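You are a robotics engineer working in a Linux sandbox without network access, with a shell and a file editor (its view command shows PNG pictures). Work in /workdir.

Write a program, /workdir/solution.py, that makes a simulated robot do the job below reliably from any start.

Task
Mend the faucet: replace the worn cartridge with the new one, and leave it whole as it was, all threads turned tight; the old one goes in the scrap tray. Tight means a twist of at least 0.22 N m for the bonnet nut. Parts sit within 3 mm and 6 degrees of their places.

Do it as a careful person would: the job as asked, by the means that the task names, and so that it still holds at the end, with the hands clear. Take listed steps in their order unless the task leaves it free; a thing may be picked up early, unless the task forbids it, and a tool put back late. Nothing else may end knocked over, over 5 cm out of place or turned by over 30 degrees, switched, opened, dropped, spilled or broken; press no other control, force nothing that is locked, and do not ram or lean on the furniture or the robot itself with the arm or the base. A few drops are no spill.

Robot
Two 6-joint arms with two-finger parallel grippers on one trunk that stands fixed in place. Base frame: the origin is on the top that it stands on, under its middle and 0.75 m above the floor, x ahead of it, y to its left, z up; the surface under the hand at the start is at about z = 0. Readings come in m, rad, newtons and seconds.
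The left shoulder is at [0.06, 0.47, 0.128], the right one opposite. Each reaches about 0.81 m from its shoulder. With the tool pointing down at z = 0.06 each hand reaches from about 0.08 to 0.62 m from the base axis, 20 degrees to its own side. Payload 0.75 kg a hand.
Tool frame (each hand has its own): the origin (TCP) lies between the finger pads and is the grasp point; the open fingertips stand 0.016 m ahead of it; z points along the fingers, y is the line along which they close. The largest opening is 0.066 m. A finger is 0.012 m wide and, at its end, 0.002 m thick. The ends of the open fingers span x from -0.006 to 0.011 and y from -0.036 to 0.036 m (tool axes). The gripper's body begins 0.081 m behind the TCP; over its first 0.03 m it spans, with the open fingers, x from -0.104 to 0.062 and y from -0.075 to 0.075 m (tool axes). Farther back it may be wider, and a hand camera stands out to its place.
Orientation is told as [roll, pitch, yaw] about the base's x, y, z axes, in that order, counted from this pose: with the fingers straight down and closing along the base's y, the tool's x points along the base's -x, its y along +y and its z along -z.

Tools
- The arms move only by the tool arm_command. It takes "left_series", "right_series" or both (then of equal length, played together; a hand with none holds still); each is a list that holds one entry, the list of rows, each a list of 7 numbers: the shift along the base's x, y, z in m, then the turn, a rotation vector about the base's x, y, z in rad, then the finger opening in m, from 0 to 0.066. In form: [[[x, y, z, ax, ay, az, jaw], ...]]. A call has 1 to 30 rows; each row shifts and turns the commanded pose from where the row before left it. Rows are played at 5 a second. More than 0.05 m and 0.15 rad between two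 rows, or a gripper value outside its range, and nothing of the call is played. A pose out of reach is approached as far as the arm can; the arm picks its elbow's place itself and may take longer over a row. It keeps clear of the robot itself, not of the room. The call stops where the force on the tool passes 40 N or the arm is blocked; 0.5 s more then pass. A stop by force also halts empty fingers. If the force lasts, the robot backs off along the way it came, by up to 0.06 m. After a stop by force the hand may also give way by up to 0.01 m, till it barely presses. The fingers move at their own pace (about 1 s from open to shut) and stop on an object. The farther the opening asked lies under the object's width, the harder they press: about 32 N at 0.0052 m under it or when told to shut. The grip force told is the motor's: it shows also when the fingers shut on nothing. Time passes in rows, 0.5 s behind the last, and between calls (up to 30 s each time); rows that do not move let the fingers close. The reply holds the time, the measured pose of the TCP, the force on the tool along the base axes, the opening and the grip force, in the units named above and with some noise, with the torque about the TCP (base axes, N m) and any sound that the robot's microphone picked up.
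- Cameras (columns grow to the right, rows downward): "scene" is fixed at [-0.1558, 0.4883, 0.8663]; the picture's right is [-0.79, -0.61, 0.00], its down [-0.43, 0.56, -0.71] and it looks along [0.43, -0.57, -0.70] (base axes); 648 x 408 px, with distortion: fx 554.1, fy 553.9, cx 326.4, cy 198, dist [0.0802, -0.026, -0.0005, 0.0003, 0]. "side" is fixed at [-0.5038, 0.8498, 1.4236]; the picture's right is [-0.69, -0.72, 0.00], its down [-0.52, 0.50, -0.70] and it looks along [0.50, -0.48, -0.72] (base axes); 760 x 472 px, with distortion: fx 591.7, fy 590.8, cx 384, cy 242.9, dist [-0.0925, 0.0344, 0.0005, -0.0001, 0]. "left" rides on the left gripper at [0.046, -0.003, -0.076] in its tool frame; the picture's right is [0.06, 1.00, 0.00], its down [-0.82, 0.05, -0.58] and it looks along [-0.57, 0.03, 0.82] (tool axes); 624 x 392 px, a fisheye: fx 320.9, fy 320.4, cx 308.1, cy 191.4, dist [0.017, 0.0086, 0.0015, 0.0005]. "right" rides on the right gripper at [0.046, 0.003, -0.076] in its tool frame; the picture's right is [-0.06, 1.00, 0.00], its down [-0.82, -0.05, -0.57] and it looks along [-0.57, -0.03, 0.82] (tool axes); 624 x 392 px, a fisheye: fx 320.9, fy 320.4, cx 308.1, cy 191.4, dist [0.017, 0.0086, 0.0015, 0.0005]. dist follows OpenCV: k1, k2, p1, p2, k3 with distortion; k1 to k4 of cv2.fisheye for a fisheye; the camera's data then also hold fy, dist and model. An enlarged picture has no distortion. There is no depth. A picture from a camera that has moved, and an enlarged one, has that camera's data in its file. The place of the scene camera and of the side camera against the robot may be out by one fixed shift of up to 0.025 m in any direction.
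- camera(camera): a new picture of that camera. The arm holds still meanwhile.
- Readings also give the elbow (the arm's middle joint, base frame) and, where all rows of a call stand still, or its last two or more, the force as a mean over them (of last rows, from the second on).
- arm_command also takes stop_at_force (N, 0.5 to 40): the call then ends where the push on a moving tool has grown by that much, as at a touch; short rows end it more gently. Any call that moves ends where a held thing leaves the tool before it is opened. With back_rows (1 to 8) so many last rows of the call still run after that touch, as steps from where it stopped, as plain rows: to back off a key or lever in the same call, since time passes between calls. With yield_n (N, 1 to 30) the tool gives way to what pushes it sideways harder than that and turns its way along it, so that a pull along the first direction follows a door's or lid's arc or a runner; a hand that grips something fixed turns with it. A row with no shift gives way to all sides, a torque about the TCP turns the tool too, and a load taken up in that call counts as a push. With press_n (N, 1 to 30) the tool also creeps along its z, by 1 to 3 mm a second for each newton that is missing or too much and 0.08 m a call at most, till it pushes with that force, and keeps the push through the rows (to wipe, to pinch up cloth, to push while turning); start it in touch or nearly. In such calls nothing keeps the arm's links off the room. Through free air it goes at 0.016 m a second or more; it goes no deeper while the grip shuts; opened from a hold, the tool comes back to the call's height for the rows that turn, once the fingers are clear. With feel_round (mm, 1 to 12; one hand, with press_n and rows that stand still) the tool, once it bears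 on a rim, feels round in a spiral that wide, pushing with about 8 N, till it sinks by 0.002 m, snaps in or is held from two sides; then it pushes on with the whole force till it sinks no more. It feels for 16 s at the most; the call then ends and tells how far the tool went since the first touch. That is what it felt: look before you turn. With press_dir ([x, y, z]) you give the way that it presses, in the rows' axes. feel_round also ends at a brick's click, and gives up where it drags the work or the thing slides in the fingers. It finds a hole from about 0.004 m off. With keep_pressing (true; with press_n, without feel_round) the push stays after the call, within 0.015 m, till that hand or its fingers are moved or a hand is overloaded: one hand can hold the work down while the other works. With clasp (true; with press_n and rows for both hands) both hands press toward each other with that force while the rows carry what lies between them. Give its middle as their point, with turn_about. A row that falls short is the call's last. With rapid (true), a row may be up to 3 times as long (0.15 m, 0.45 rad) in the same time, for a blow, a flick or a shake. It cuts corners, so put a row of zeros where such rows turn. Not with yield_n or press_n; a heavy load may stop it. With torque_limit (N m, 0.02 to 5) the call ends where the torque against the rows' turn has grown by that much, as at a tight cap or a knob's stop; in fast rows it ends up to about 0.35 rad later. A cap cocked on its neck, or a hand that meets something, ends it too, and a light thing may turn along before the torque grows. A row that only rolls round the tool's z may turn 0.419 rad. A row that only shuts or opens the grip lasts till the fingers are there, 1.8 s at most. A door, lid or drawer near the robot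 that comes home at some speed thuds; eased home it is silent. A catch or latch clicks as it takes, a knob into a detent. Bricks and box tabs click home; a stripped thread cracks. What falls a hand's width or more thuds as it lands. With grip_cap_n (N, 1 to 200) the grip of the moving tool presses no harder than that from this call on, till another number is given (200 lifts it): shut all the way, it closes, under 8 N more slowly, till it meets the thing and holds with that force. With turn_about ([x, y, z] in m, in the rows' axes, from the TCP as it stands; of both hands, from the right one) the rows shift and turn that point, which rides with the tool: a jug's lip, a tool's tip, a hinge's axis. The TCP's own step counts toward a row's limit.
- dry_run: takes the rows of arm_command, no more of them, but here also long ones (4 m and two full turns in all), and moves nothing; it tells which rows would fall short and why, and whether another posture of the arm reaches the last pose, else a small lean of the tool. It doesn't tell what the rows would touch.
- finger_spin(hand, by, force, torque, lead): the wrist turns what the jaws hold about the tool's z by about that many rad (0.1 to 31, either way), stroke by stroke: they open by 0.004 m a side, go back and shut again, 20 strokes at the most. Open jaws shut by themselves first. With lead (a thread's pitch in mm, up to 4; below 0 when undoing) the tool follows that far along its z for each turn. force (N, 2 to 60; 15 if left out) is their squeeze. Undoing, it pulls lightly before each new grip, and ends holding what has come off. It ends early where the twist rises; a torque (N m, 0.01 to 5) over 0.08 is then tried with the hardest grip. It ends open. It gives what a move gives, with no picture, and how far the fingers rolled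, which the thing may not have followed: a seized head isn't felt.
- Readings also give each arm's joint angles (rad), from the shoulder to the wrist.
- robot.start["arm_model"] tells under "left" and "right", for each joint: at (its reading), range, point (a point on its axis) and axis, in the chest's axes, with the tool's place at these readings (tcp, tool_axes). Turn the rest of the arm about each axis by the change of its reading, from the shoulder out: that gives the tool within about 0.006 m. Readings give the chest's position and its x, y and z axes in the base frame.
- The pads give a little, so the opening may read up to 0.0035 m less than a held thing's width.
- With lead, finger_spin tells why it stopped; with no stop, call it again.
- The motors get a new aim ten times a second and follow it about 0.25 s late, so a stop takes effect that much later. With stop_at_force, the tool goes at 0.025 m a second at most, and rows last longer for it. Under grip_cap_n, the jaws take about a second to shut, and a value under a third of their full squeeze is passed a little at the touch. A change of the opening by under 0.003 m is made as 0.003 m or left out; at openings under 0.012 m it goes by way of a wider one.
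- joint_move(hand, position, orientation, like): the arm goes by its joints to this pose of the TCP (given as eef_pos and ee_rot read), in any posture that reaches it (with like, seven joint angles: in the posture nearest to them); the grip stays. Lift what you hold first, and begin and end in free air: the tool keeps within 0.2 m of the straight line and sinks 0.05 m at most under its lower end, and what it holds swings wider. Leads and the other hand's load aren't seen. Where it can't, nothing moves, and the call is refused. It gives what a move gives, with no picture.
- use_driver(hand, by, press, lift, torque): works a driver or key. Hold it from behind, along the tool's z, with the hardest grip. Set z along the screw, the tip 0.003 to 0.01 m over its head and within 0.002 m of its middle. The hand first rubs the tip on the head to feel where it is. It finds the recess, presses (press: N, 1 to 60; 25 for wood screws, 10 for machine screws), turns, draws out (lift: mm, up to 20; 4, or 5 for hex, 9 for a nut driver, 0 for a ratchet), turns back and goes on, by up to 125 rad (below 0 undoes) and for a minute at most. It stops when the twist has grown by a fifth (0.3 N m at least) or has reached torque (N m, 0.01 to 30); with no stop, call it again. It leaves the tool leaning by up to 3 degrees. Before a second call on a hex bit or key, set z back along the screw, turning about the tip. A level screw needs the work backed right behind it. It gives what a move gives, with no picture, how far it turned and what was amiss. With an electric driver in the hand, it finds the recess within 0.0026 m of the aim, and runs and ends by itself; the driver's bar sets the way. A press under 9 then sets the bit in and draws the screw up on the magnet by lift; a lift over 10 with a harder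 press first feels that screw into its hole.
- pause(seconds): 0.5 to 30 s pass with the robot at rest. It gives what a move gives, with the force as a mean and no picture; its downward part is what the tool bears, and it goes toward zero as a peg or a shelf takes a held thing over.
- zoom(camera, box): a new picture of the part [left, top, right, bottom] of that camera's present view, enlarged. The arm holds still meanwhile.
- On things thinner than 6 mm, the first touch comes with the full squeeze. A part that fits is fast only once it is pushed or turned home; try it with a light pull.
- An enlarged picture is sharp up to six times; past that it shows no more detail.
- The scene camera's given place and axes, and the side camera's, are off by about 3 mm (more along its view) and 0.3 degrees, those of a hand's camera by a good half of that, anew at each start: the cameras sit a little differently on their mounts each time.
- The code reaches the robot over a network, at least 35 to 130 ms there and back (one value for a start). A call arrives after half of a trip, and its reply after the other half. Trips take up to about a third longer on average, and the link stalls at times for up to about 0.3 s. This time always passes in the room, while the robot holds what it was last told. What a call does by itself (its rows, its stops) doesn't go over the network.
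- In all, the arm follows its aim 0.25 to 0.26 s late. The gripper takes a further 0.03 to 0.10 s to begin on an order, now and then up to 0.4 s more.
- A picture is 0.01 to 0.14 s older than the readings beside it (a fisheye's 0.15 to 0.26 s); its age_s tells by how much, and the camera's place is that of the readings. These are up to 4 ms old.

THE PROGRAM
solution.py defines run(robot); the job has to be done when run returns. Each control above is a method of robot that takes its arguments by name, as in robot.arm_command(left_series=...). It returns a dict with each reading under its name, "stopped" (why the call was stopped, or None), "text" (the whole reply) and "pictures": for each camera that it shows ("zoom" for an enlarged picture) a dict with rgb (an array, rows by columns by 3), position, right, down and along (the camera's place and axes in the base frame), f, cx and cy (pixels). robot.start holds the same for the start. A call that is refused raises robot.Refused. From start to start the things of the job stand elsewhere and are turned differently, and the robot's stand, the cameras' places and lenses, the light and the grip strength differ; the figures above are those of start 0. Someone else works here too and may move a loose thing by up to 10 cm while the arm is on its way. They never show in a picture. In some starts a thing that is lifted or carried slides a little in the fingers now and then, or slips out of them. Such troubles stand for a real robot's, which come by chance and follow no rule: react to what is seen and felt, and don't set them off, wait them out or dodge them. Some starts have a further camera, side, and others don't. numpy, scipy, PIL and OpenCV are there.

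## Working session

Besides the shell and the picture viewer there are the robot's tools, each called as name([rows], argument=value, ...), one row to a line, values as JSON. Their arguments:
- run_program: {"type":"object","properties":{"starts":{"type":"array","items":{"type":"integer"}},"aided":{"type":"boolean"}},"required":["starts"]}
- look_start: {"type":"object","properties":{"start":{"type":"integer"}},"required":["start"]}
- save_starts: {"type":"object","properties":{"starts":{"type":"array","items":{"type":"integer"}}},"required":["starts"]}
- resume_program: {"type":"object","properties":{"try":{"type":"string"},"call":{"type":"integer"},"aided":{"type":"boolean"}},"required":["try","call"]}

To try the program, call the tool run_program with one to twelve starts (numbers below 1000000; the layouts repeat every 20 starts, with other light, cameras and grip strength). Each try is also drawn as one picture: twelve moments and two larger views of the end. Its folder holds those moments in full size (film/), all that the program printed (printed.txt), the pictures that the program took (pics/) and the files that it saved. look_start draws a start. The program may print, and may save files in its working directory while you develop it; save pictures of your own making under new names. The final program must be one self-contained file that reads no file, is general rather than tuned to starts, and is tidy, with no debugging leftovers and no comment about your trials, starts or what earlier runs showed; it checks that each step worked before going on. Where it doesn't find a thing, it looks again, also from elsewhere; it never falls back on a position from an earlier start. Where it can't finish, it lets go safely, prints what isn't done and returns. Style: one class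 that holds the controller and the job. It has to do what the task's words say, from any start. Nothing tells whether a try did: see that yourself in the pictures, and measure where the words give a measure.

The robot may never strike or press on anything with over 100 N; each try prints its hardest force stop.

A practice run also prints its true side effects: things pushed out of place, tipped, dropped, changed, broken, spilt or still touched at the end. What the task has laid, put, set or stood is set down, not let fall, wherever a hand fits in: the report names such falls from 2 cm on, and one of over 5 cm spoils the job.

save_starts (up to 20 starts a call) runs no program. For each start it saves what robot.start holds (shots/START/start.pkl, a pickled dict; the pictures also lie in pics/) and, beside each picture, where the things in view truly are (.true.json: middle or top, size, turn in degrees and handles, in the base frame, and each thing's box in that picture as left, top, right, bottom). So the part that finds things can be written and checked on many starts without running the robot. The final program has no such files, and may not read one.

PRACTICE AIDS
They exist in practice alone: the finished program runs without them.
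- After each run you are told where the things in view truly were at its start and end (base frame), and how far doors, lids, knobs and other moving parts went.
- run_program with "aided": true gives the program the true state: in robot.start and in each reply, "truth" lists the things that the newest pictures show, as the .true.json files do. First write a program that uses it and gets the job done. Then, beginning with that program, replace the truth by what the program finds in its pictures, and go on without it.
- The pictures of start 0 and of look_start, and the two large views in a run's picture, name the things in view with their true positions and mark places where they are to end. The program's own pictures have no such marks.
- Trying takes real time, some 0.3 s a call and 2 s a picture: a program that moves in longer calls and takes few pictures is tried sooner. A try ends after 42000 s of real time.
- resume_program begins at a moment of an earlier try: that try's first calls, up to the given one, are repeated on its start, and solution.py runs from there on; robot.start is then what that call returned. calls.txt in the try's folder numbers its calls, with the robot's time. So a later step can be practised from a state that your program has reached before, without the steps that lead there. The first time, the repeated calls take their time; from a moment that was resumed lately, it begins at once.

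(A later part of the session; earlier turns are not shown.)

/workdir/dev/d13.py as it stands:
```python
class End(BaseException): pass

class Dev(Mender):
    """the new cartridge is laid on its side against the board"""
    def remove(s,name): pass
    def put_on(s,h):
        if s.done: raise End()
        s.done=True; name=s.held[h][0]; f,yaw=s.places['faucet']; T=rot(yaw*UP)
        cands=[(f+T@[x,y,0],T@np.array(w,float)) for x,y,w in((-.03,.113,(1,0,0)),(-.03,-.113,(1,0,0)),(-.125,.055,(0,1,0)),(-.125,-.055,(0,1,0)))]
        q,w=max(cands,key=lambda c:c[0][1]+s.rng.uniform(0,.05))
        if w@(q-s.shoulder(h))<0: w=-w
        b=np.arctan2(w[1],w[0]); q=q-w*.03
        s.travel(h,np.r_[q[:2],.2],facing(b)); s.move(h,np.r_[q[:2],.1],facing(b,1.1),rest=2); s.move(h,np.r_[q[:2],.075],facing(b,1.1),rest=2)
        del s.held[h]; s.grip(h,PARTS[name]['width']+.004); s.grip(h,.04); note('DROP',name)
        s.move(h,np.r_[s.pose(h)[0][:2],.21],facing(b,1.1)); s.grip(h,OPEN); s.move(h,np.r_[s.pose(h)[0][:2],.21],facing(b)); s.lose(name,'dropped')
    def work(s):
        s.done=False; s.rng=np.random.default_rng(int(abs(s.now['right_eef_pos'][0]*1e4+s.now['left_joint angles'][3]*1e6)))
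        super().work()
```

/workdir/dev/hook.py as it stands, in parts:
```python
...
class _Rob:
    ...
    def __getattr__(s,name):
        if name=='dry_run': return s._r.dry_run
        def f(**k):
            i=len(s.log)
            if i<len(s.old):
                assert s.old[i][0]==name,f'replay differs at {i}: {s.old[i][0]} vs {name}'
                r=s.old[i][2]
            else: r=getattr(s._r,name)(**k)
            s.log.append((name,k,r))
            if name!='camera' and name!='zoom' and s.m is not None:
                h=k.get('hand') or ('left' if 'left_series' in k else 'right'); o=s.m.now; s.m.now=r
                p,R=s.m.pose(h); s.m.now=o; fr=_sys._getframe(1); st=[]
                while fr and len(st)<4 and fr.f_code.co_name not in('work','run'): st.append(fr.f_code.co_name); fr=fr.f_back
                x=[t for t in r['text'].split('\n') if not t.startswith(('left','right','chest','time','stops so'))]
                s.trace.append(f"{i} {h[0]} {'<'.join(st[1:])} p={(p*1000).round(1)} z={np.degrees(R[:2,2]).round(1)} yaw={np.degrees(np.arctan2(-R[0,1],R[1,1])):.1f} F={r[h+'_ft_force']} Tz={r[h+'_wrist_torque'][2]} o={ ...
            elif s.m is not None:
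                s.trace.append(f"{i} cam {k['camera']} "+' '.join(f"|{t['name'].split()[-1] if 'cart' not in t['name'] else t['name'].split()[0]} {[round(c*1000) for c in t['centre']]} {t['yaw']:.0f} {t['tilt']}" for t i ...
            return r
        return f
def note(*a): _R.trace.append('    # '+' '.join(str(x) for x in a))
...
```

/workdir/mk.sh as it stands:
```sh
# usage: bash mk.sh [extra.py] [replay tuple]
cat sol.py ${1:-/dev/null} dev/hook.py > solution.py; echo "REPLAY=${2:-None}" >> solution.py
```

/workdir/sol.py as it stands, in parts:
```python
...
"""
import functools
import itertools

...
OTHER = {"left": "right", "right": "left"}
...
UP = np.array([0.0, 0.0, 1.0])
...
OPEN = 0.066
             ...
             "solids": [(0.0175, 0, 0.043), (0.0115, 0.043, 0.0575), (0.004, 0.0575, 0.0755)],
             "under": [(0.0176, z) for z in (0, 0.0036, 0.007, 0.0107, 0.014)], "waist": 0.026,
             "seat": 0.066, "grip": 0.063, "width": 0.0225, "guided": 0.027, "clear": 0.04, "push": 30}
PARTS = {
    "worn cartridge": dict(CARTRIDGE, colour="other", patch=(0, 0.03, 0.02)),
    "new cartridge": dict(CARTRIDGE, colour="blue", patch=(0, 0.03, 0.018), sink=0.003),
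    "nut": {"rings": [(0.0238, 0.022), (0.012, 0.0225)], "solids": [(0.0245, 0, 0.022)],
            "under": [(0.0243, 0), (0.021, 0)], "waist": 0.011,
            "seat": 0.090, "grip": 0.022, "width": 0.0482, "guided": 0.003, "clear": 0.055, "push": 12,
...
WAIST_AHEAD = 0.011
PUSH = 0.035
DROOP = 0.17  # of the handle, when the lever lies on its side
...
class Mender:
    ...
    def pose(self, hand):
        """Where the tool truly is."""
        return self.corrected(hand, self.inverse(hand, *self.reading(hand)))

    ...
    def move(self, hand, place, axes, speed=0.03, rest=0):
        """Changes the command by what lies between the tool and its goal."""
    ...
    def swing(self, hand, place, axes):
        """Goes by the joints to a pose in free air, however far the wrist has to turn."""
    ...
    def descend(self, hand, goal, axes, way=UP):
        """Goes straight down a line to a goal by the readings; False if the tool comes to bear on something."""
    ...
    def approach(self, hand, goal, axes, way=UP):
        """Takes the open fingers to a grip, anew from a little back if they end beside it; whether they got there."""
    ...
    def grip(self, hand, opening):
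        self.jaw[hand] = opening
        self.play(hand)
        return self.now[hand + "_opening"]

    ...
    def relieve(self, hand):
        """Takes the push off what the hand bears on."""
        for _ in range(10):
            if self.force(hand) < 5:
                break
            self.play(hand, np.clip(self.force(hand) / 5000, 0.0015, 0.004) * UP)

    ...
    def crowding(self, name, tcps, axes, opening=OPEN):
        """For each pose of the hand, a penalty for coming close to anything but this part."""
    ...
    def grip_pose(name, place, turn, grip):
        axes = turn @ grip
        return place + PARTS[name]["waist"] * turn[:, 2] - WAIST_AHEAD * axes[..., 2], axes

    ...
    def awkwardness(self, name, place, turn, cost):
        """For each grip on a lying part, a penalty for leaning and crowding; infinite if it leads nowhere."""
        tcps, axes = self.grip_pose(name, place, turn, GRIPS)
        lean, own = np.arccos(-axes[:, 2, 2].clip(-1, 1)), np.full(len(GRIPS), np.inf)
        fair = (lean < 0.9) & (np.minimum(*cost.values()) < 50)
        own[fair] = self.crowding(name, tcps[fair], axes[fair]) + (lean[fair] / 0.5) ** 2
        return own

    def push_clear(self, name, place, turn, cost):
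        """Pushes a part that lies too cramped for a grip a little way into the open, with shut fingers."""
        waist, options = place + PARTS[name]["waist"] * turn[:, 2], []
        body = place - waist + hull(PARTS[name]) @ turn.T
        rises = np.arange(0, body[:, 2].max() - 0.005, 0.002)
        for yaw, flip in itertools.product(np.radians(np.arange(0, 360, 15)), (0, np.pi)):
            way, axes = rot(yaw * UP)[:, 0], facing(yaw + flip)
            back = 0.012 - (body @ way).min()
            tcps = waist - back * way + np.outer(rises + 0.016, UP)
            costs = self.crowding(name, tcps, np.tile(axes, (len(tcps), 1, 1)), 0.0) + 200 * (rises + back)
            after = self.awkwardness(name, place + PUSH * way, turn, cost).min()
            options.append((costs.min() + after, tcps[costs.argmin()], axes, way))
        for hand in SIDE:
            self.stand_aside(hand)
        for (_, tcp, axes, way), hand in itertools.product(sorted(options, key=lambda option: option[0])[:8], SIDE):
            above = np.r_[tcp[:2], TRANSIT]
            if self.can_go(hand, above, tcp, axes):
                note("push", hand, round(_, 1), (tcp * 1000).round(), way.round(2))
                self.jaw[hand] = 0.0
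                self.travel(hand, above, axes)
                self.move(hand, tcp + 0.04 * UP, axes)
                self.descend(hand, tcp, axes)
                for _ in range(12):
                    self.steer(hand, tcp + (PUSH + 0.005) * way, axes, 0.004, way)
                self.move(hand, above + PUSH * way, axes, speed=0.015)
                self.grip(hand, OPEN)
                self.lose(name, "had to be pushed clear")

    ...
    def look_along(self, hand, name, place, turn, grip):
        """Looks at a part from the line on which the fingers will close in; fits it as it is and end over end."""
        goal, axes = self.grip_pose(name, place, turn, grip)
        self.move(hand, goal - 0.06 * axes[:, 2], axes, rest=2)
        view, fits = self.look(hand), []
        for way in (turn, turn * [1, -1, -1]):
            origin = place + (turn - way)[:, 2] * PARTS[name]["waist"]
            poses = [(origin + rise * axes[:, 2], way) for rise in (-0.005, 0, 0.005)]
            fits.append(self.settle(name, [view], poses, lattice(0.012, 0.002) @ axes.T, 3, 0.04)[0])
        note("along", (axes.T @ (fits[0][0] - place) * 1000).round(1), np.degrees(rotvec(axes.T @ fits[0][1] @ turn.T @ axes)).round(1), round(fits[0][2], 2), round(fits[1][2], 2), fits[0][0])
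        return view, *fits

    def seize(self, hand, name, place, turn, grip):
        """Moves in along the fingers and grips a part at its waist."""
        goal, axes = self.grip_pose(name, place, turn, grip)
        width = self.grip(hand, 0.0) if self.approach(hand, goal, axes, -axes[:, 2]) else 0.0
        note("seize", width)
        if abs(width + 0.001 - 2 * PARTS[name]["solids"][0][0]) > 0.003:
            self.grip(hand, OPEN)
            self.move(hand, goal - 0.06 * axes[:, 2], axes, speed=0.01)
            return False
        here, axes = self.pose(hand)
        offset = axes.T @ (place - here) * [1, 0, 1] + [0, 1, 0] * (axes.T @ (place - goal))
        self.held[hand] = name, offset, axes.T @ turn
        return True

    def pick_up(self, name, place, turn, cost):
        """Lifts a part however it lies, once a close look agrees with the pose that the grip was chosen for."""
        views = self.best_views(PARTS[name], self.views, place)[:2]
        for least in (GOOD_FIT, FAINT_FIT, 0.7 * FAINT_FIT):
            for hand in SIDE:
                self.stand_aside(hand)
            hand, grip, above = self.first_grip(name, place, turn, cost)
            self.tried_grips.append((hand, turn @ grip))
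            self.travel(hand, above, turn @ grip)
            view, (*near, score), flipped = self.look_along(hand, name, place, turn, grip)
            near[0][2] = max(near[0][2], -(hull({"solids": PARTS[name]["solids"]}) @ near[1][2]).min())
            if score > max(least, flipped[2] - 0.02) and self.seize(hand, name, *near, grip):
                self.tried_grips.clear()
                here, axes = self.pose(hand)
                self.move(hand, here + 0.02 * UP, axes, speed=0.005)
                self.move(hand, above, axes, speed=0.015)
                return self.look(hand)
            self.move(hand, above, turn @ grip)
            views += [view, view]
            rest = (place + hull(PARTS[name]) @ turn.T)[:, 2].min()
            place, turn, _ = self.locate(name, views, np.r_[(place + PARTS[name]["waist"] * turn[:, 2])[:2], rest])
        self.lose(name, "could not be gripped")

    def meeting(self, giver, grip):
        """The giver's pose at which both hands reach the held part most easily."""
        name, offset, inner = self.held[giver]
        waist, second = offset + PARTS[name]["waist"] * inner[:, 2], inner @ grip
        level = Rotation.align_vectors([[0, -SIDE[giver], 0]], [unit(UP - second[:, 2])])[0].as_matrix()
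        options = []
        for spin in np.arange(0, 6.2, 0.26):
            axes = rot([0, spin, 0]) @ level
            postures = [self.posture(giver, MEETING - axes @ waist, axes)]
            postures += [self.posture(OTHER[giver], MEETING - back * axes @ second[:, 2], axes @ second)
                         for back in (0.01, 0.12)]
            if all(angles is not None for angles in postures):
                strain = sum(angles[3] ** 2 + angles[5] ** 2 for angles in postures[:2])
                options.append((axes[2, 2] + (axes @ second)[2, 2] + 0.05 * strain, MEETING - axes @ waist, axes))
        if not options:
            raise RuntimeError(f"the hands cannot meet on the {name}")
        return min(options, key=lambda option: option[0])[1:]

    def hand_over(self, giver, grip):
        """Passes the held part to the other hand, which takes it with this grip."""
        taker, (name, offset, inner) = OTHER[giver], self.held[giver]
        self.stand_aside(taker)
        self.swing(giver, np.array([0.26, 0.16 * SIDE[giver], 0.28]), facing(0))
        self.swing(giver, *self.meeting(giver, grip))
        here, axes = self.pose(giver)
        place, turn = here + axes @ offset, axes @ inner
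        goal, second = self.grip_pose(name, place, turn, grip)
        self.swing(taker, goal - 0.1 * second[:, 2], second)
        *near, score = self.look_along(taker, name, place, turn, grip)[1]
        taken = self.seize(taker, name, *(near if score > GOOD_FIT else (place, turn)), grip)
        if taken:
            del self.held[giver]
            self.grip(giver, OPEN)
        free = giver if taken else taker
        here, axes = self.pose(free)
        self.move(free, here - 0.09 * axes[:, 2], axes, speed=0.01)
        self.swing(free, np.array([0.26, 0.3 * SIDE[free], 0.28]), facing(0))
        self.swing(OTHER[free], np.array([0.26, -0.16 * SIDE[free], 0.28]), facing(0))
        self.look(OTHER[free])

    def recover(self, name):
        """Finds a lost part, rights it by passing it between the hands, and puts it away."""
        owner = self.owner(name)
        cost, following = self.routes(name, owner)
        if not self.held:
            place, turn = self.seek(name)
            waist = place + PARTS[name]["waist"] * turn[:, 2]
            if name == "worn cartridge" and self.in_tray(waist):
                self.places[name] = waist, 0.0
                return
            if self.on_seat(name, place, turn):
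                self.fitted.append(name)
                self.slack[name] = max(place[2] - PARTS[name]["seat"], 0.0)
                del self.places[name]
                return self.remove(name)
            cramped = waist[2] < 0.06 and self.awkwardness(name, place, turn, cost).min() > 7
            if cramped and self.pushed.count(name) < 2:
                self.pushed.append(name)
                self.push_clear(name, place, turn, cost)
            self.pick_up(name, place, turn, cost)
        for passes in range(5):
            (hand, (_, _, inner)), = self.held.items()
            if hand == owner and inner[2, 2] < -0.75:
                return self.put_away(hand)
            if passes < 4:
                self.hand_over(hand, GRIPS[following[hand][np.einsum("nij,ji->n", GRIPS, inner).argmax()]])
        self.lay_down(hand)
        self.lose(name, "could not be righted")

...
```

```bash
cd /workdir; sed -n '/# seize 0.0331/,$p' runs/046_start16/out.txt | grep -v "steer<descend" | cut -c1-175 | sed -n 8,50p; echo; echo == 5; sed -n '/# push left 13.3/,/TROUBLE/p' runs/046_start5/out.txt | cut -c1-260; echo == 13;  sed -n '/DROP/,$p' runs/046_start13/out.txt | grep -B7 'slipped' | cut -c1-240
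```

```text
227 l move<swing<hand_over p=[261.3 160.  276.3] z=[-0.5  0.9] yaw=0.4 F=[-1.9, 2.3, -3.6] Tz=-0.01 o=0.0331 
228 l hand_over<recover<fit p=[282.5   4.1 279.6] z=[  0.2 -38.6] yaw=91.4 F=[6.9, -8.9, 2.7] Tz=-0.12 o=0.0331 
229 l move<swing<hand_over p=[279.4   7.4 297.8] z=[  1.  -40.4] yaw=90.1 F=[4.9, -7.9, 1.1] Tz=0.0 o=0.0331 
230 r hand_over<recover<fit p=[277.5 -82.  357.5] z=[ 0.1 40.2] yaw=-2.8 F=[-3.9, -5.7, -4.7] Tz=0.09 o=0.0659 
231 r move<swing<hand_over p=[278.6 -79.  367.2] z=[ 0.6 41. ] yaw=0.8 F=[-4.5, -6.6, -5.2] Tz=-0.05 o=0.0659 
232 r move<look_along<hand_over p=[276.7 -49.4 344.1] z=[ 0.9 41.2] yaw=2.4 F=[0.4, -1.9, 2.3] Tz=0.15 o=0.0659 
233 cam right |faucet [206, -4, 50] -137 0 |new [280, 10, 283] -42 134 |dome [226, -25, 105] -137 0 |lever [208, -6, 144] -137 0
    # along [-1.3  2.6  5.3] [ 0.2 -1.1 -0. ] 0.44 0.15 [ 0.2796 -0.0134  0.3052]
    # miss [ 0.6 -1.9 -0.3]
247 r grip<seize<hand_over p=[278.   -2.  295.9] z=[ 1.5 40.9] yaw=1.3 F=[0.1, -0.5, 2.1] Tz=0.1 o=0.0331 
    # seize 0.0331
248 l grip<hand_over<recover p=[279.6   9.1 301.3] z=[  1.  -40.9] yaw=89.9 F=[3.0, -4.6, 1.5] Tz=-0.07 o=0.0659 
249 l move<hand_over<recover p=[280.2  72.2 361.9] z=[  1.  -40.7] yaw=90.3 F=[0.1, -1.5, -4.4] Tz=0.15 o=0.0659 
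250 l hand_over<recover<fit p=[263.3 297.6 276.9] z=[-0.4  1.1] yaw=2.9 F=[4.4, -3.7, 2.0] Tz=0.01 o=0.0659 
251 l move<swing<hand_over p=[260.1 302.  279.8] z=[-0.4  0.6] yaw=0.0 F=[4.4, -4.4, 5.4] Tz=0.02 o=0.0659 
252 r hand_over<recover<fit p=[ 260.3 -157.2  265.1] z=[-2.  -1.3] yaw=-2.2 F=[0.8, 1.9, -0.3] Tz=0.0 o=0.0331 
253 r move<swing<hand_over p=[ 260.5 -160.7  279.7] z=[-0.1 -0. ] yaw=-0.3 F=[0.8, 1.4, 0.0] Tz=0.01 o=0.0331 
254 cam right |faucet [206, -4, 50] -137 0 |new [260, -161, 263] -54 179 |dome [226, -25, 105] -137 0 |lever [208, -6, 144] -137 0
    # hold new cartridge [ 2.1  0.8 -3.5] [-0.7  1.   0. ] 0.56
255 l move<travel<stand_aside p=[238.2 480.6 282.5] z=[ 0.6 -0.6] yaw=0.1 F=[4.4, -0.1, 3.1] Tz=0.06 o=0.0659 
256 r hand_over<recover<fit p=[ 259.2 -160.2  277.7] z=[-0.6 -0.2] yaw=-2.2 F=[0.3, 0.9, 2.5] Tz=0.03 o=0.0331 
257 r move<swing<hand_over p=[ 259.3 -159.5  277.3] z=[-0.6  0. ] yaw=-0.3 F=[-1.5, -2.1, -0.3] Tz=0.03 o=0.0331 
    # TROUBLE it found no way there; nothing moved Traceback (most recent call last):
  File "solution.py", line 1432, in attempt
    step(name)
    ~~~~^^^^^^
  File "solution.py", line 1360, in fit
    self.recover(name)
    ~~~~~~~~~~~~^^^^^^
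  File "solution.py", line 1287, in recover
    self.hand_over(hand, GRIPS[following[hand][np.einsum("nij,ji->n", GRIPS, inner).argmax()]])
    ~~~~~~~~~~~~~~^^^^^^^^^^^^^^^^^^^^^^^^^^^^^^^^^^^^^^^^^^^^^^^^^^^^^^^^^^^^^^^^^^^^^^^^^^^^^
  File "solution.py", line 1245, in hand_over
    self.swing(giver, *self.meeting(giver, grip))
    ~~~~~~~~~~^^^^^^^^^^^^^^^^^^^^^^^^^^^^^^^^^^^
  File "solution.py", line 301, in swing
    self.now = self.robot.joint_move(hand=hand, position=place.tolist(), like=np.insert(angles, 2, 0).tolist(),
               ~~~~~~~~~~~~~~~~~~~~~^^^^^^^^^^^^^^^^^^^^^^^^^^^^^^^^^^^^^^^^^^^^^^^^^^^^^^^^^^^^^^^^^^^^^^^^^^^
                                     orientation=Rotation.from_matrix(axes @ DOWN).as_euler("xyz").tolist())
                                     ^^^^^^^^^^^^^^^^^^^^^^^^^^^^^^^^^^^^^^^^^^^^^^^^^^^^^^^^^^^^^^^^^^^^^^^
  File "solution.py", line 1488, in f
    else: r=getattr(s._r,name)(**k)
            ~~~~~~~~~~~~~~~~~~^^^^^

== 5
    # push left 13.3 [234.  59.  41.] [-0.71  0.71  0.  ]
125 l roll<travel<push_clear p=[238.9 479.6 278.7] z=[-2.1  0.4] yaw=-97.1 F=[-1.8, -0.1, -4.0] Tz=0.02 o=0.0 
126 l move<travel<push_clear p=[234.6  62.8 195.6] z=[-0.9  0.5] yaw=135.1 F=[-2.9, 5.1, -1.0] Tz=0.03 o=0.0 
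127 l move<push_clear<recover p=[235.3  55.2  86.8] z=[ 0.1 -0.6] yaw=134.7 F=[-0.2, -1.4, 2.6] Tz=0.0 o=0.0 
128 l move<steer<descend p=[234.5  57.3  80.2] z=[ 0.1 -0.5] yaw=134.8 F=[1.0, -2.0, 3.5] Tz=0.04 o=0.0 
129 l move<steer<descend p=[234.3  57.6  76.1] z=[-0.1 -0.1] yaw=134.9 F=[0.9, -0.5, 3.6] Tz=0.01 o=0.0 
130 l move<steer<descend p=[234.3  58.3  69.9] z=[-0.  0.] yaw=134.9 F=[0.9, -1.6, 4.4] Tz=0.03 o=0.0 
131 l move<steer<descend p=[234.2  58.7  63. ] z=[0. 0.] yaw=135.0 F=[1.2, -1.3, 2.4] Tz=0.01 o=0.0 
132 l move<steer<descend p=[234.4  58.5  57.6] z=[ 0.1 -0. ] yaw=135.1 F=[0.4, -2.1, 3.1] Tz=0.04 o=0.0 
133 l move<steer<descend p=[234.1  59.2  53.3] z=[0.1 0. ] yaw=135.1 F=[0.2, -1.9, 9.2] Tz=0.05 o=0.0 
134 l move<steer<descend p=[234.1  59.2  53.3] z=[ 0.1 -0.1] yaw=135.2 F=[-0.5, -0.3, 14.7] Tz=0.07 o=0.0 
135 l move<steer<push_clear p=[233.9  59.3  53.2] z=[ 0.6 -1. ] yaw=135.3 F=[0.2, 0.7, 21.6] Tz=0.1 o=0.0 
136 l move<steer<push_clear p=[233.8  59.4  53.2] z=[ 0.8 -1.3] yaw=135.2 F=[-0.2, 1.9, 29.3] Tz=0.09 o=0.0 
137 l move<steer<push_clear p=[233.8  59.5  53. ] z=[ 0.8 -1.8] yaw=135.1 F=[0.6, -0.5, -0.4] Tz=-0.06 o=0.0 ['stopped in row 3 (left hand): the force on the tool passed its limit at 42 N (the readings are from after the stop); the commanded pose is now the me
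    # TROUBLE the left hand was stopped on its way 
== 13
364 l hand_over<recover<fit p=[255.2 155.2 274.9] z=[-3.2 -1.7] yaw=-4.1 F=[-4.8, 6.1, -6.0] Tz=-0.01 o=0.0332 
365 l move<swing<hand_over p=[261.9 160.4 277.7] z=[-0.1  0.3] yaw=0.1 F=[-2.9, 3.9, -5.7] Tz=-0.07 o=0.0332 
366 cam left |faucet [258, 19, 50] -76 0 |new [261, 165, 272] 124 0 |dome [287, 27, 105] -76 0 |lever [261, 20, 144] -76 0
    # hold new cartridge [-1.7 -0.   7.1] [ 0.2 -0.9  0. ] 0.42
    # park new cartridge 12
367 l move<travel<set_down p=[119.9 122.8 202.6] z=[-1.1  0.8] yaw=-79.9 F=[0.9, -4.7, 3.3] Tz=0.05 o=0.0332 
368 l move<travel<set_down p=[120.4 124.7  88.3] z=[ 0.3 -0.1] yaw=-80.2 F=[0.5, -1.4, 0.4] Tz=-0.01 o=0.0078 ['stopped in row 5 (left hand): the held thing left the tool; the commanded pose is now the measured one']
    # TROUBLE the new cartridge slipped out of the fingers 
```

```bash
cd /workdir; grep -h '# pressed' runs/*/out.txt | head -12; for s in 10 16 13; do sed -n '/# push left/,/TROUBLE/p' runs/046_start$s/out.txt | grep -B3 -A4 -m1 'steer<push_clear' | cut -c1-130; echo; done; sed -n '/# push left 7.3/,/TROUBLE/p' runs/046_start11/out.txt | tail -17 | cut -c1-130
```

```text
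    # pressed [ 0.   2.1 -0.9] 20.6 True
    # pressed [-0.4  0.3 -1.3] 18.6 True
    # pressed [-0.5 -0.2  0.2] 23.3 True
    # pressed [ 1.  -0.6  2. ] 21.5 True
    # pressed [-0.   0.  -0.7] 17.5 True
    # pressed [ 0.5 -0.  -1.3] 25.0 True
    # pressed [ 0.1  0.2 -0.5] 23.9 True
    # pressed [-0.4  0.2  0. ] 22.5 True
    # pressed [0.4 0.4 0.2] 23.0 True
    # pressed [-1.1  0.  -1.6] 18.8 True
    # pressed [-1.1  1.  -3.7] 20.4 True
    # pressed [ 0.4  0.4 -0. ] 20.6 True
137 l move<steer<descend p=[228.2  43.9  45.5] z=[0.1 0.1] yaw=60.1 F=[-1.5, 0.9, 6.2] Tz=0.04 o=0.0 
138 l move<steer<descend p=[228.3  42.9  45.2] z=[ 0.3 -0.2] yaw=60.4 F=[-1.7, 3.1, 8.5] Tz=0.14 o=0.0 
139 l move<steer<descend p=[228.4  42.4  44.5] z=[ 0.5 -0.5] yaw=60.7 F=[-1.3, 1.4, 13.4] Tz=0.2 o=0.0 
140 l move<steer<push_clear p=[229.1  42.7  44.2] z=[ 0.6 -0.8] yaw=59.7 F=[-0.1, -2.6, 13.0] Tz=0.12 o=0.0 
141 l move<steer<push_clear p=[228.1  45.4  43.4] z=[ 0.2 -0.6] yaw=58.6 F=[0.3, -5.8, 12.4] Tz=-0.11 o=0.0 
142 l move<steer<push_clear p=[228.   46.3  43.2] z=[-0.2 -0.7] yaw=59.1 F=[1.8, -11.0, 11.8] Tz=-0.12 o=0.0 
143 l move<steer<push_clear p=[227.9  47.9  43.4] z=[-0.2 -0.7] yaw=59.5 F=[0.8, -11.6, 10.8] Tz=0.03 o=0.0 
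144 l move<steer<push_clear p=[228.6  50.9  43.1] z=[-0.4 -0. ] yaw=59.5 F=[-2.4, -4.3, 10.7] Tz=-0.06 o=0.0 

135 l move<steer<descend p=[216.   97.7  52. ] z=[-0.2  0.1] yaw=134.9 F=[0.2, -1.4, 2.9] Tz=-0.05 o=0.0 
136 l move<steer<descend p=[216.3  98.2  49.1] z=[-0.1  0.2] yaw=134.9 F=[0.2, -1.0, 3.7] Tz=-0.02 o=0.0 
137 l move<steer<descend p=[216.1  99.7  44.2] z=[ 0.1 -0.2] yaw=134.9 F=[2.8, -1.8, 6.2] Tz=0.01 o=0.0 
138 l move<steer<push_clear p=[216.   99.9  44.2] z=[ 0.3 -0.5] yaw=135.0 F=[2.2, -2.0, 3.9] Tz=0.03 o=0.0 
139 l move<steer<push_clear p=[214.7 101.3  44.3] z=[ 0.3 -0.5] yaw=135.2 F=[5.5, -8.9, 5.4] Tz=0.02 o=0.0 
140 l move<steer<push_clear p=[213.  103.6  44.4] z=[ 0.2 -0.3] yaw=135.4 F=[6.7, -9.2, 3.7] Tz=0.0 o=0.0 
141 l move<steer<push_clear p=[210.8 105.7  44.3] z=[ 0.1 -0.2] yaw=135.3 F=[7.2, -9.7, 4.2] Tz=-0.02 o=0.0 
142 l move<steer<push_clear p=[208.1 108.4  44.3] z=[ 0.1 -0. ] yaw=135.4 F=[5.2, -7.2, 5.1] Tz=0.02 o=0.0 

136 l move<steer<descend p=[206.4  94.8  48.4] z=[0.2 0. ] yaw=90.2 F=[1.3, -0.9, 3.2] Tz=0.0 o=0.0 
137 l move<steer<descend p=[204.4  95.3  45.3] z=[-0.  -0.2] yaw=90.0 F=[0.2, -1.7, 4.2] Tz=-0.02 o=0.0 
138 l move<steer<descend p=[204.4  95.5  43.9] z=[-0.  -0.2] yaw=90.0 F=[1.1, -2.2, 3.2] Tz=-0.05 o=0.0 
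139 l move<steer<push_clear p=[204.   96.9  42.6] z=[-0.1  0.1] yaw=89.9 F=[2.5, -5.1, 4.0] Tz=0.05 o=0.0 
140 l move<steer<push_clear p=[203.5  98.7  42.5] z=[-0.1 -0.1] yaw=89.8 F=[3.1, -10.6, 3.1] Tz=0.07 o=0.0 
141 l move<steer<push_clear p=[202.4 102.7  42.5] z=[-0.1 -0. ] yaw=89.6 F=[2.8, -9.6, 1.8] Tz=0.02 o=0.0 
142 l move<steer<push_clear p=[205.8 110.2  39.1] z=[-0.3  0.8] yaw=90.1 F=[2.4, -9.0, -1.8] Tz=0.02 o=0.0 
143 l move<steer<push_clear p=[205.7 112.7  43.2] z=[-0.   0.6] yaw=89.9 F=[2.9, -8.6, -2.5] Tz=-0.01 o=0.0 

216 l move<steer<descend p=[208.1  53.4  39.9] z=[-0.  -0.2] yaw=75.1 F=[1.0, -1.7, 3.9] Tz=0.01 o=0.0 
217 l move<steer<descend p=[207.9  54.7  35.2] z=[-0.2  0.4] yaw=75.1 F=[-1.4, 4.0, 2.0] Tz=0.0 o=0.0 
218 l move<steer<push_clear p=[206.2  58.7  29.8] z=[-0.3  0.7] yaw=75.1 F=[2.3, -7.2, -0.3] Tz=0.02 o=0.0 
219 l move<steer<push_clear p=[209.4  61.   30.4] z=[-0.4  0.8] yaw=75.1 F=[2.8, -8.7, -4.1] Tz=0.04 o=0.0 
220 l move<steer<push_clear p=[209.3  65.3  35.2] z=[-0.2  0.3] yaw=74.8 F=[3.1, -10.7, -2.8] Tz=0.0 o=0.0 
221 l move<steer<push_clear p=[211.   68.4  34.9] z=[-0.2  0.2] yaw=74.8 F=[3.1, -10.4, -2.3] Tz=0.04 o=0.0 
222 l move<steer<push_clear p=[212.9  72.4  36. ] z=[-0.  -0.3] yaw=74.9 F=[3.5, -10.3, -2.2] Tz=-0.03 o=0.0 
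223 l move<steer<push_clear p=[212.9  74.8  37.5] z=[ 0.  -0.2] yaw=74.7 F=[2.3, -10.3, -3.0] Tz=0.05 o=0.0 
224 l move<steer<push_clear p=[214.2  78.6  36.4] z=[ 0.  -0.1] yaw=74.9 F=[2.6, -10.8, -2.9] Tz=0.06 o=0.0 
225 l move<steer<push_clear p=[216.   83.   35.1] z=[-0.  -0.1] yaw=74.9 F=[3.7, -9.4, -1.9] Tz=0.04 o=0.0 
226 l move<steer<push_clear p=[216.5  86.5  36.4] z=[-0.  -0.1] yaw=75.0 F=[3.3, -8.7, -2.0] Tz=0.0 o=0.0 
227 l move<steer<push_clear p=[218.3  89.8  37.4] z=[ 0.  -0.1] yaw=75.2 F=[2.4, -8.5, -1.4] Tz=0.09 o=0.0 
228 l move<steer<push_clear p=[218.8  92.4  36.6] z=[ 0.  -0.1] yaw=75.2 F=[4.1, -10.4, -0.6] Tz=-0.01 o=0.0 
229 l move<steer<push_clear p=[218.8  92.5  36.7] z=[ 0.  -0.1] yaw=75.2 F=[3.1, -9.8, -2.2] Tz=0.03 o=0.0 
230 l move<push_clear<recover p=[221.7  87.3 195.2] z=[-0.   0.8] yaw=75.0 F=[1.5, -1.2, -4.7] Tz=-0.02 o=0.0 
231 l grip<push_clear<recover p=[221.7  87.1 195.8] z=[-0.   0.8] yaw=74.9 F=[-0.4, -0.2, 0.3] Tz=0.02 o=0.066 
    # TROUBLE the new cartridge had to be pushed clear 
```

```bash
cd /workdir; grep -n ' cam ' runs/046_start10/out.txt | sed -E 's/^([0-9]+:[0-9]+) .*\|dome (\[[^]]*\] [-0-9]+).*/\1 \2/' | grep -v cam | awk '{k=$NF; if(k!=p)print; p=k}'; grep -n '# push\|# grip\|DROP' runs/046_start10/out.txt | cut -c1-80; sed -n 70,78p runs/046_start10/out.txt | cut -c1-150
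```

```text
4:4 [313, -15, 105] -64
176:159 [314, -14, 105] -85
77:    # DROP new cartridge
141:    # push left 20.7 [228.  44.  43.] [0.5  0.87 0.  ]
232:    # push left 11.4 [286.  79.  43.] [-0.87  0.5   0.  ]
321:    # grip left (9, 7) 11.6 4.6
64 l move<fit<attempt p=[285.3 215.8  87.1] z=[ 3.2 -3.2] yaw=-48.6 F=[0.5, -0.9, -6.6] Tz=0.05 o=0.0214 
65 l move<travel<put_on p=[287.9 211.9 203.4] z=[ 3.1 -3.1] yaw=-48.3 F=[1.1, -0.9, -4.6] Tz=-0.02 o=0.0214 
66 l move<travel<put_on p=[257.7  88.1 207.2] z=[-2.2  0.2] yaw=-154.2 F=[-3.5, 7.7, -4.8] Tz=0.03 o=0.0214 
67 l move<put_on<fit p=[258.8  84.2 103.5] z=[-45.4 -22.7] yaw=-153.7 F=[0.5, -1.3, 1.4] Tz=0.07 o=0.0214 
68 l move<put_on<fit p=[257.4  86.1  74.3] z=[-46.6 -21.6] yaw=-155.0 F=[-2.2, 0.8, 1.4] Tz=0.16 o=0.0214 
69 l grip<put_on<fit p=[257.3  86.6  74.6] z=[-46.6 -21.6] yaw=-155.0 F=[-2.1, 1.5, 2.2] Tz=0.08 o=0.0265 
70 l grip<put_on<fit p=[257.8  86.6  73.8] z=[-46.5 -21.8] yaw=-154.8 F=[1.1, -0.3, 0.8] Tz=-0.15 o=0.0394 
    # DROP new cartridge
71 l move<put_on<fit p=[259.4  86.9 198.1] z=[-46.6 -21.4] yaw=-154.5 F=[0.8, -1.0, -3.8] Tz=0.1 o=0.0394 
```

```bash
cd /workdir; python3 - <<'EOF'
s=open('sol.py').read()
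def rep(a,b):
    global s
    assert s.count(a)==1,a
    s=s.replace(a,b)
rep('''    def meeting(self, giver, grip):
        """The giver's pose at which both hands reach the held part most easily."""''','''    def meet(self, giver, grip):
        """Brings the hands together where both reach the held part most easily; gives the part's pose there."""''')
rep('''        if not options:
            raise RuntimeError(f"the hands cannot meet on the {name}")
        return min(options, key=lambda option: option[0])[1:]
''','''        for _, *pose in sorted(options, key=lambda option: option[0]):
            note("meet", round(_, 2))
            with contextlib.suppress(self.robot.Refused):
                self.swing(giver, *pose)
                here, axes = self.pose(giver)
                goal, second = self.grip_pose(name, here + axes @ offset, axes @ inner, grip)
                self.swing(OTHER[giver], goal - 0.1 * second[:, 2], second)
                return here + axes @ offset, axes @ inner
        raise RuntimeError(f"the hands cannot meet on the {name}")
''')
rep('''        taker, (name, offset, inner) = OTHER[giver], self.held[giver]
''','''        taker, name = OTHER[giver], self.held[giver][0]
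''')
rep('''        self.swing(giver, *self.meeting(giver, grip))
        here, axes = self.pose(giver)
        place, turn = here + axes @ offset, axes @ inner
        goal, second = self.grip_pose(name, place, turn, grip)
        self.swing(taker, goal - 0.1 * second[:, 2], second)
''','''        place, turn = self.meet(giver, grip)
''')
rep("import functools\n","import contextlib\nimport functools\n")
open('sol.py','w').write(s)
h=open('dev/hook.py').read()
h=h.replace("if name=='dry_run': return s._r.dry_run","if name=='dry_run': return (lambda **k:{'text':''}) if len(s.log)<len(s.old) else s._r.dry_run")
open('dev/hook.py','w').write(h)
EOF
grep -n -E 'dry|joint' runs/046_start16/calls.txt | head -20; sed -n 255,263p runs/046_start16/calls.txt
```

```text
126:126 237.2 s dry_run
206:206 374.1 s dry_run
228:228 399.2 s joint_move
230:230 402.7 s joint_move
232:232 405.6 s joint_move
252:252 427.3 s joint_move
254:254 430.1 s joint_move
258:258 434.3 s joint_move
262:262 445.2 s joint_move
266:266 456.2 s joint_move
270:270 467.3 s joint_move
274:274 478.2 s joint_move
255 431.3 s arm_command
256 431.4 s camera
257 433.4 s arm_command
258 434.3 s joint_move
259 435.5 s arm_command
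260 438.7 s arm_command
261 443.3 s arm_command
262 445.2 s joint_move
263 446.4 s arm_command
```

```bash
cd /workdir; bash mk.sh dev/d13.py "('046_start16',257)"
```

```text
(no output)
```

resume_program(try="046_start16", call=259, aided=true)

```text
start 16: the program ran to its end; ended at 538 s after 65 calls; force stops 0; side effects: new cartridge is still touched; picture: runs/047_start16/film.png
truly, at the start (base frame, m): spare faucet middle [0.206, -0.004, 0.05], turned -137.0 degrees; new cartridge middle [0.284, 0.21, 0.042], turned 99.0 degrees; trim dome middle [0.226, -0.025, 0.105], turned -137.0 degrees; mixer lever middle [0.208, -0.006, 0.144], turned -137.0 degrees; scrap tray top [0.266, -0.256, 0.004], turned -93.0 degrees; faucet leaflet middle [0.483, 0.04, 0.133], turned -85.0 degrees; scrap tray middle [0.266, -0.256, 0.013], turned -93.0 degrees; parts tray middle [0.244, 0.25, 0.005], turned -96.0 degrees
truly, at the end (base frame, m): spare faucet middle [0.206, -0.004, 0.05], turned -137.0 degrees; new cartridge middle [0.254, 0.218, 0.063], turned 92.0 degrees; trim dome middle [0.226, -0.025, 0.105], turned -137.0 degrees; mixer lever middle [0.208, -0.006, 0.144], turned -137.0 degrees; scrap tray top [0.266, -0.256, 0.004], turned -93.0 degrees; parts tray middle [0.245, 0.259, 0.005], turned -97.0 degrees; faucet leaflet middle [0.483, 0.04, 0.133], turned -85.0 degrees; orange t-shirt middle [0.336, 0.503, 0.036], its own corners (two of the hem, then the upper outer ends) [[0.34, 0.424, 0.005], [0.332, 0.496, 0.005], [0.434, 0.552, 0.005], [0.259, 0.448, 0.005]], the middle of its top edge [0.359, 0.587, 0.009], 21% lying open; washing tub middle [0.345, 0.5, 0.035], turned -90.0 degrees; scrap tray middle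 [0.266, -0.256, 0.013], turned -93.0 degrees
Trouble: the new cartridge dropped.
Trouble: the new cartridge had to be pushed clear.
322 <run_path>.End
```

```bash
cd /workdir; sed -n '/^254 /,$p' runs/047_start16/out.txt | grep -v "steer<descend" | cut -c1-150 | head -50
```

```text
254 cam right |faucet [206, -4, 50] -137 0 |new [260, -161, 263] -54 179 |dome [226, -25, 105] -137 0 |lever [208, -6, 144] -137 0
    # hold new cartridge [ 2.1  0.8 -3.5] [-0.7  1.   0. ] 0.56
255 l move<travel<stand_aside p=[238.2 480.6 282.5] z=[ 0.6 -0.6] yaw=0.1 F=[4.4, -0.1, 3.1] Tz=0.06 o=0.0659 
256 r hand_over<recover<fit p=[ 259.2 -160.2  277.7] z=[-0.6 -0.2] yaw=-2.2 F=[0.3, 0.9, 2.5] Tz=0.03 o=0.0331 
257 r move<swing<hand_over p=[ 259.3 -159.5  277.3] z=[-0.6  0. ] yaw=-0.3 F=[-1.5, -2.1, -0.3] Tz=0.03 o=0.0331 
    # meet 0.34
    # meet 0.47
258 r meet<hand_over<recover p=[282.5  -6.5 278.9] z=[ 0.  57.3] yaw=-90.1 F=[3.4, 4.3, -0.1] Tz=0.17 o=0.0331 
259 r move<swing<meet p=[282.9  -8.4 283.4] z=[ 0.4 57.3] yaw=-90.4 F=[4.7, 5.4, 0.6] Tz=0.07 o=0.0331 
260 l meet<hand_over<recover p=[282.7 107.8 281.5] z=[ -2.3 -57.2] yaw=76.0 F=[1.9, 1.0, 2.9] Tz=-0.24 o=0.0659 
261 l move<swing<meet p=[285.3 109.  279.5] z=[ -1.  -57.3] yaw=-80.8 F=[3.2, -1.6, 2.2] Tz=-0.17 o=0.0659 
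262 l move<look_along<hand_over p=[283.3  73.1 279.7] z=[ -0.6 -57.3] yaw=-44.6 F=[-4.9, 5.5, -0.6] Tz=-0.22 o=0.0659 
263 cam left |faucet [206, -4, 50] -137 0 |new [283, 7, 285] 179 91 |dome [226, -25, 105] -137 0 |lever [208, -6, 144] -137 0
    # along [1.9 0.4 1.5] [ 0.5  0.3 -0. ] 0.4 0.37 [ 0.2817 -0.0281  0.2833]
    # miss [ 0.8 -0.7  0. ]
277 l grip<seize<hand_over p=[282.3   7.3 285.1] z=[ -1.1 -57.3] yaw=-130.2 F=[-3.5, 4.1, 0.7] Tz=0.19 o=0.0331 
    # seize 0.0331
278 r grip<hand_over<recover p=[281.5  -9.3 286.1] z=[ 0.5 57.3] yaw=-90.5 F=[4.8, 3.7, -1.9] Tz=0.17 o=0.0659 
279 r move<hand_over<recover p=[280.8 -96.6 291. ] z=[ 0.4 57.3] yaw=-90.4 F=[5.5, 5.2, -1.4] Tz=-0.23 o=0.0659 
280 r hand_over<recover<fit p=[ 259.6 -298.   270.3] z=[-2.  -0.2] yaw=-2.4 F=[0.1, -0.1, -4.5] Tz=-0.03 o=0.0659 
281 r move<swing<hand_over p=[ 260.  -300.8  281.2] z=[ 0.1 -0. ] yaw=-0.5 F=[2.4, 1.2, -1.2] Tz=-0.03 o=0.0659 
282 l hand_over<recover<fit p=[259.6 159.8 273.4] z=[-0.6  1.4] yaw=2.7 F=[-4.8, 6.5, -0.1] Tz=0.0 o=0.0331 
283 l move<swing<hand_over p=[261.7 159.1 276.4] z=[-0.1  0.9] yaw=0.4 F=[1.4, -2.5, -0.2] Tz=0.06 o=0.0331 
284 cam left |faucet [206, -4, 50] -137 0 |new [261, 158, 276] 144 2 |dome [226, -25, 105] -137 0 |lever [208, -6, 144] -137 0
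    # hold new cartridge [0.2 0.8 3.2] [-0.1 -0.5 -0. ] 0.41
    # park new cartridge 12
285 l move<travel<set_down p=[256.3 215.6 204. ] z=[-2.2 -0.1] yaw=-52.2 F=[5.1, -7.1, 2.7] Tz=-0.01 o=0.0331 
286 l move<travel<set_down p=[254.8 218.4  89.1] z=[-0.2 -1.1] yaw=-52.3 F=[1.0, -0.6, 3.5] Tz=0.05 o=0.0331 
287 cam left |faucet [206, -4, 50] -137 0 |new [255, 217, 89] 92 1 |dome [226, -25, 105] -137 0 |lever [208, -6, 144] -137 0
    # hold new cartridge [ 0.1 -0.5  0.8] [-0.3  0.3 -0. ] 0.4
    # set [255.8 216.5   3.1]
298 l relieve<let_go<set_down p=[256.1 216.   42.5] z=[-0.7 -0.2] yaw=-52.3 F=[-3.5, 3.9, 4.9] Tz=0.01 o=0.0331 
299 l grip<let_go<set_down p=[256.  216.4  41.8] z=[-0.7 -0.1] yaw=-52.4 F=[-0.3, 0.8, 1.9] Tz=0.05 o=0.0659 
300 l move<steer<let_go p=[253.7 219.7  43.2] z=[-1.7  1. ] yaw=-52.5 F=[0.1, -0.5, -5.2] Tz=0.0 o=0.0659 
301 l move<steer<let_go p=[255.6 216.8  54.4] z=[-1.1  0.4] yaw=-52.4 F=[0.6, -0.1, -5.9] Tz=0.02 o=0.0659 
302 l move<steer<let_go p=[256.  216.1  65.7] z=[-0.9  0.2] yaw=-52.5 F=[0.7, -0.2, -5.6] Tz=-0.01 o=0.0659 
303 l move<steer<let_go p=[256.1 215.2  76.6] z=[-0.7 -0.1] yaw=-52.0 F=[1.0, -0.4, -4.5] Tz=-0.01 o=0.0659 
304 l move<travel<find p=[256.6 215.  130.3] z=[-0.6 -0.4] yaw=-52.5 F=[0.2, -0.6, -5.5] Tz=0.05 o=0.0659 
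305 cam left |faucet [206, -4, 50] -137 0 |new [256, 215, 42] 92 0 |dome [226, -25, 105] -137 0 |lever [208, -6, 144] -137 0
    # new cartridge [255.7 216.3   4.9] -172.2 0.49
306 r move<travel<stand_aside p=[ 241.5 -479.4  285.3] z=[0.4 0.4] yaw=0.2 F=[5.0, 1.1, 3.1] Tz=-0.02 o=0.0659 
307 l move<travel<find p=[257.8 215.7 133.4] z=[-0.  -0.4] yaw=-52.6 F=[2.5, -2.6, -3.5] Tz=0.02 o=0.0659 
308 cam left |faucet [206, -4, 50] -137 0 |new [256, 215, 42] 92 0 |dome [226, -25, 105] -137 0 |lever [208, -6, 144] -137 0
    # new cartridge [255.7 216.3   4.8] -172.2 0.5
309 l move<take<fit p=[256.4 215.8 111. ] z=[ 0.5 -1. ] yaw=-52.1 F=[0.4, -0.2, 3.1] Tz=0.0 o=0.0659 
    # miss [ 0.7 -0.2  2.1]
320 l grip<close_on<take p=[255.  216.4  64.4] z=[-0.3  0.4] yaw=-52.4 F=[-2.1, 2.7, 2.6] Tz=-0.02 o=0.0215 
321 l move<fit<attempt p=[252.8 219.7  84.8] z=[-1.2  1.5] yaw=-52.3 F=[-0.2, -1.6, -5.8] Tz=0.02 o=0.0215 
    # Traceback (most recent call last):
  File "solution.py", line 1508, in run
```

```bash
cd /workdir; python3 - <<'EOF'
s=open('sol.py').read()
def rep(a,b):
    global s
    assert s.count(a)==1,a
    s=s.replace(a,b)
rep('''for z in (0, 0.0036, 0.007, 0.0107, 0.014)], "waist": 0.026,''','''for z in (0, 0.0036, 0.007, 0.0107, 0.014)], "waist": 0.026, "opening": 0.047,''')
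rep('''        own[fair] = self.crowding(name, tcps[fair], axes[fair]) + (lean[fair] / 0.5) ** 2
        return own
''','''        own[fair] = self.crowding(name, tcps[fair], axes[fair], PARTS[name].get("opening", OPEN))
        return own + (lean / 0.5) ** 2
''')
rep('''            if score > max(least, flipped[2] - 0.02) and self.seize(hand, name, *near, grip):''','''            self.grip(hand, PARTS[name].get("opening", OPEN))
            if score > max(least, flipped[2] - 0.02) and self.seize(hand, name, *near, grip):''')
rep('''            self.move(hand, above, turn @ grip)
            views += [view, view]''','''            self.jaw[hand] = OPEN
            self.move(hand, above, turn @ grip)
            views += [view, view]''')
rep('''        if abs(width + 0.001 - 2 * PARTS[name]["solids"][0][0]) > 0.003:
            self.grip(hand, OPEN)''','''        if abs(width + 0.001 - 2 * PARTS[name]["solids"][0][0]) > 0.003:
            self.grip(hand, opening)''')
rep('''        goal, axes = self.grip_pose(name, place, turn, grip)
        width = self.grip(hand, 0.0) if self.approach(hand, goal, axes, -axes[:, 2])''','''        (goal, axes), opening = self.grip_pose(name, place, turn, grip), self.jaw[hand]
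        width = self.grip(hand, 0.0) if self.approach(hand, goal, axes, -axes[:, 2])''')
rep("costs = self.crowding(name, tcps, np.tile(axes, (len(tcps), 1, 1)), 0.0) + 200 * (rises + back)","costs = 2 * self.crowding(name, tcps, np.tile(axes, (len(tcps), 1, 1)), 0.0) + 200 * (rises + back)")
rep('''                self.descend(hand, tcp, axes)
                for _ in range(12):''','''                if not self.descend(hand, tcp, axes):
                    self.relieve(hand)
                    tcp = self.pose(hand)[0] + 0.001 * UP
                for _ in range(10):''')
rep("PUSH = 0.035","PUSH = 0.028")
rep("self.pushed.count(name) < 2","self.pushed.count(name) < 3")
open('sol.py','w').write(s)
EOF
awk 'length>120 && !/note\(/' sol.py; cp sol.py dev/sol_v12.py; sed -n '/def awkwardness/,/def meet/p' sol.py; bash mk.sh dev/d13.py
```

```text
    def awkwardness(self, name, place, turn, cost):
        """For each grip on a lying part, a penalty for leaning and crowding; infinite if it leads nowhere."""
        tcps, axes = self.grip_pose(name, place, turn, GRIPS)
        lean, own = np.arccos(-axes[:, 2, 2].clip(-1, 1)), np.full(len(GRIPS), np.inf)
        fair = (lean < 0.9) & (np.minimum(*cost.values()) < 50)
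        own[fair] = self.crowding(name, tcps[fair], axes[fair], PARTS[name].get("opening", OPEN))
        return own + (lean / 0.5) ** 2

    def push_clear(self, name, place, turn, cost):
        """Pushes a part that lies too cramped for a grip a little way into the open, with shut fingers."""
        waist, options = place + PARTS[name]["waist"] * turn[:, 2], []
        body = place - waist + hull(PARTS[name]) @ turn.T
        rises = np.arange(0, body[:, 2].max() - 0.005, 0.002)
        for yaw, flip in itertools.product(np.radians(np.arange(0, 360, 15)), (0, np.pi)):
            way, axes = rot(yaw * UP)[:, 0], facing(yaw + flip)
            back = 0.012 - (body @ way).min()
            tcps = waist - back * way + np.outer(rises + 0.016, UP)
            costs = 2 * self.crowding(name, tcps, np.tile(axes, (len(tcps), 1, 1)), 0.0) + 200 * (rises + back)
            after = self.awkwardness(name, place + PUSH * way, turn, cost).min()
            options.append((costs.min() + after, tcps[costs.argmin()], axes, way))
        for hand in SIDE:
            self.stand_aside(hand)
        for (_, tcp, axes, way), hand in itertools.product(sorted(options, key=lambda option: option[0])[:8], SIDE):
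            above = np.r_[tcp[:2], TRANSIT]
            if self.can_go(hand, above, tcp, axes):
                note("push", hand, round(_, 1), (tcp * 1000).round(), way.round(2))
                self.jaw[hand] = 0.0
                self.travel(hand, above, axes)
                self.move(hand, tcp + 0.04 * UP, axes)
                if not self.descend(hand, tcp, axes):
                    self.relieve(hand)
                    tcp = self.pose(hand)[0] + 0.001 * UP
                for _ in range(10):
                    self.steer(hand, tcp + (PUSH + 0.005) * way, axes, 0.004, way)
                self.move(hand, above + PUSH * way, axes, speed=0.015)
                self.grip(hand, OPEN)
                self.lose(name, "had to be pushed clear")

    def first_grip(self, name, place, turn, cost):
        """The hand and grip that lift a lying part best, untried ones first, and the place above it to start from."""
        (tcps, axes), own = self.grip_pose(name, place, turn, GRIPS), self.awkwardness(name, place, turn, cost)
        usable = np.flatnonzero(own < 20)
        total = {hand: own + cost[hand] for hand in SIDE}
        for hand, tried in self.tried_grips:
            total[hand] += 6 * ((axes * tried).sum((1, 2)) > 2.6)
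        for _, hand, index in sorted((total[hand][i], hand, i) for hand in SIDE for i in usable):
            above = tcps[index] - 0.06 * axes[index, :, 2]
            above[2] = max(above[2], TRANSIT)
            if self.can_go(hand, above, tcps[index], axes[index]):
                note("grip", hand, divmod(int(index), 24), round(_, 1), round(own[index], 1))
                return hand, GRIPS[index], above
        self.lose(name, "lies out of reach")

    def look_along(self, hand, name, place, turn, grip):
        """Looks at a part from the line on which the fingers will close in; fits it as it is and end over end."""
        goal, axes = self.grip_pose(name, place, turn, grip)
        self.move(hand, goal - 0.06 * axes[:, 2], axes, rest=2)
        view, fits = self.look(hand), []
        for way in (turn, turn * [1, -1, -1]):
            origin = place + (turn - way)[:, 2] * PARTS[name]["waist"]
            poses = [(origin + rise * axes[:, 2], way) for rise in (-0.005, 0, 0.005)]
            fits.append(self.settle(name, [view], poses, lattice(0.012, 0.002) @ axes.T, 3, 0.04)[0])
        note("along", (axes.T @ (fits[0][0] - place) * 1000).round(1), np.degrees(rotvec(axes.T @ fits[0][1] @ turn.T @ axes)).round(1), round(fits[0][2], 2), round(fits[1][2], 2), fits[0][0])
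        return view, *fits

    def seize(self, hand, name, place, turn, grip):
        """Moves in along the fingers and grips a part at its waist."""
        (goal, axes), opening = self.grip_pose(name, place, turn, grip), self.jaw[hand]
        width = self.grip(hand, 0.0) if self.approach(hand, goal, axes, -axes[:, 2]) else 0.0
        note("seize", width)
        if abs(width + 0.001 - 2 * PARTS[name]["solids"][0][0]) > 0.003:
            self.grip(hand, opening)
            self.move(hand, goal - 0.06 * axes[:, 2], axes, speed=0.01)
            return False
        here, axes = self.pose(hand)
        offset = axes.T @ (place - here) * [1, 0, 1] + [0, 1, 0] * (axes.T @ (place - goal))
        self.held[hand] = name, offset, axes.T @ turn
        return True

    def pick_up(self, name, place, turn, cost):
        """Lifts a part however it lies, once a close look agrees with the pose that the grip was chosen for."""
        views = self.best_views(PARTS[name], self.views, place)[:2]
        for least in (GOOD_FIT, FAINT_FIT, 0.7 * FAINT_FIT):
            for hand in SIDE:
                self.stand_aside(hand)
            hand, grip, above = self.first_grip(name, place, turn, cost)
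            self.tried_grips.append((hand, turn @ grip))
            self.travel(hand, above, turn @ grip)
            view, (*near, score), flipped = self.look_along(hand, name, place, turn, grip)
            near[0][2] = max(near[0][2], -(hull({"solids": PARTS[name]["solids"]}) @ near[1][2]).min())
            self.grip(hand, PARTS[name].get("opening", OPEN))
            if score > max(least, flipped[2] - 0.02) and self.seize(hand, name, *near, grip):
                self.tried_grips.clear()
                here, axes = self.pose(hand)
                self.move(hand, here + 0.02 * UP, axes, speed=0.005)
                self.move(hand, above, axes, speed=0.015)
                return self.look(hand)
            self.jaw[hand] = OPEN
            self.move(hand, above, turn @ grip)
            views += [view, view]
            rest = (place + hull(PARTS[name]) @ turn.T)[:, 2].min()
            place, turn, _ = self.locate(name, views, np.r_[(place + PARTS[name]["waist"] * turn[:, 2])[:2], rest])
        self.lose(name, "could not be gripped")

    def meet(self, giver, grip):
```

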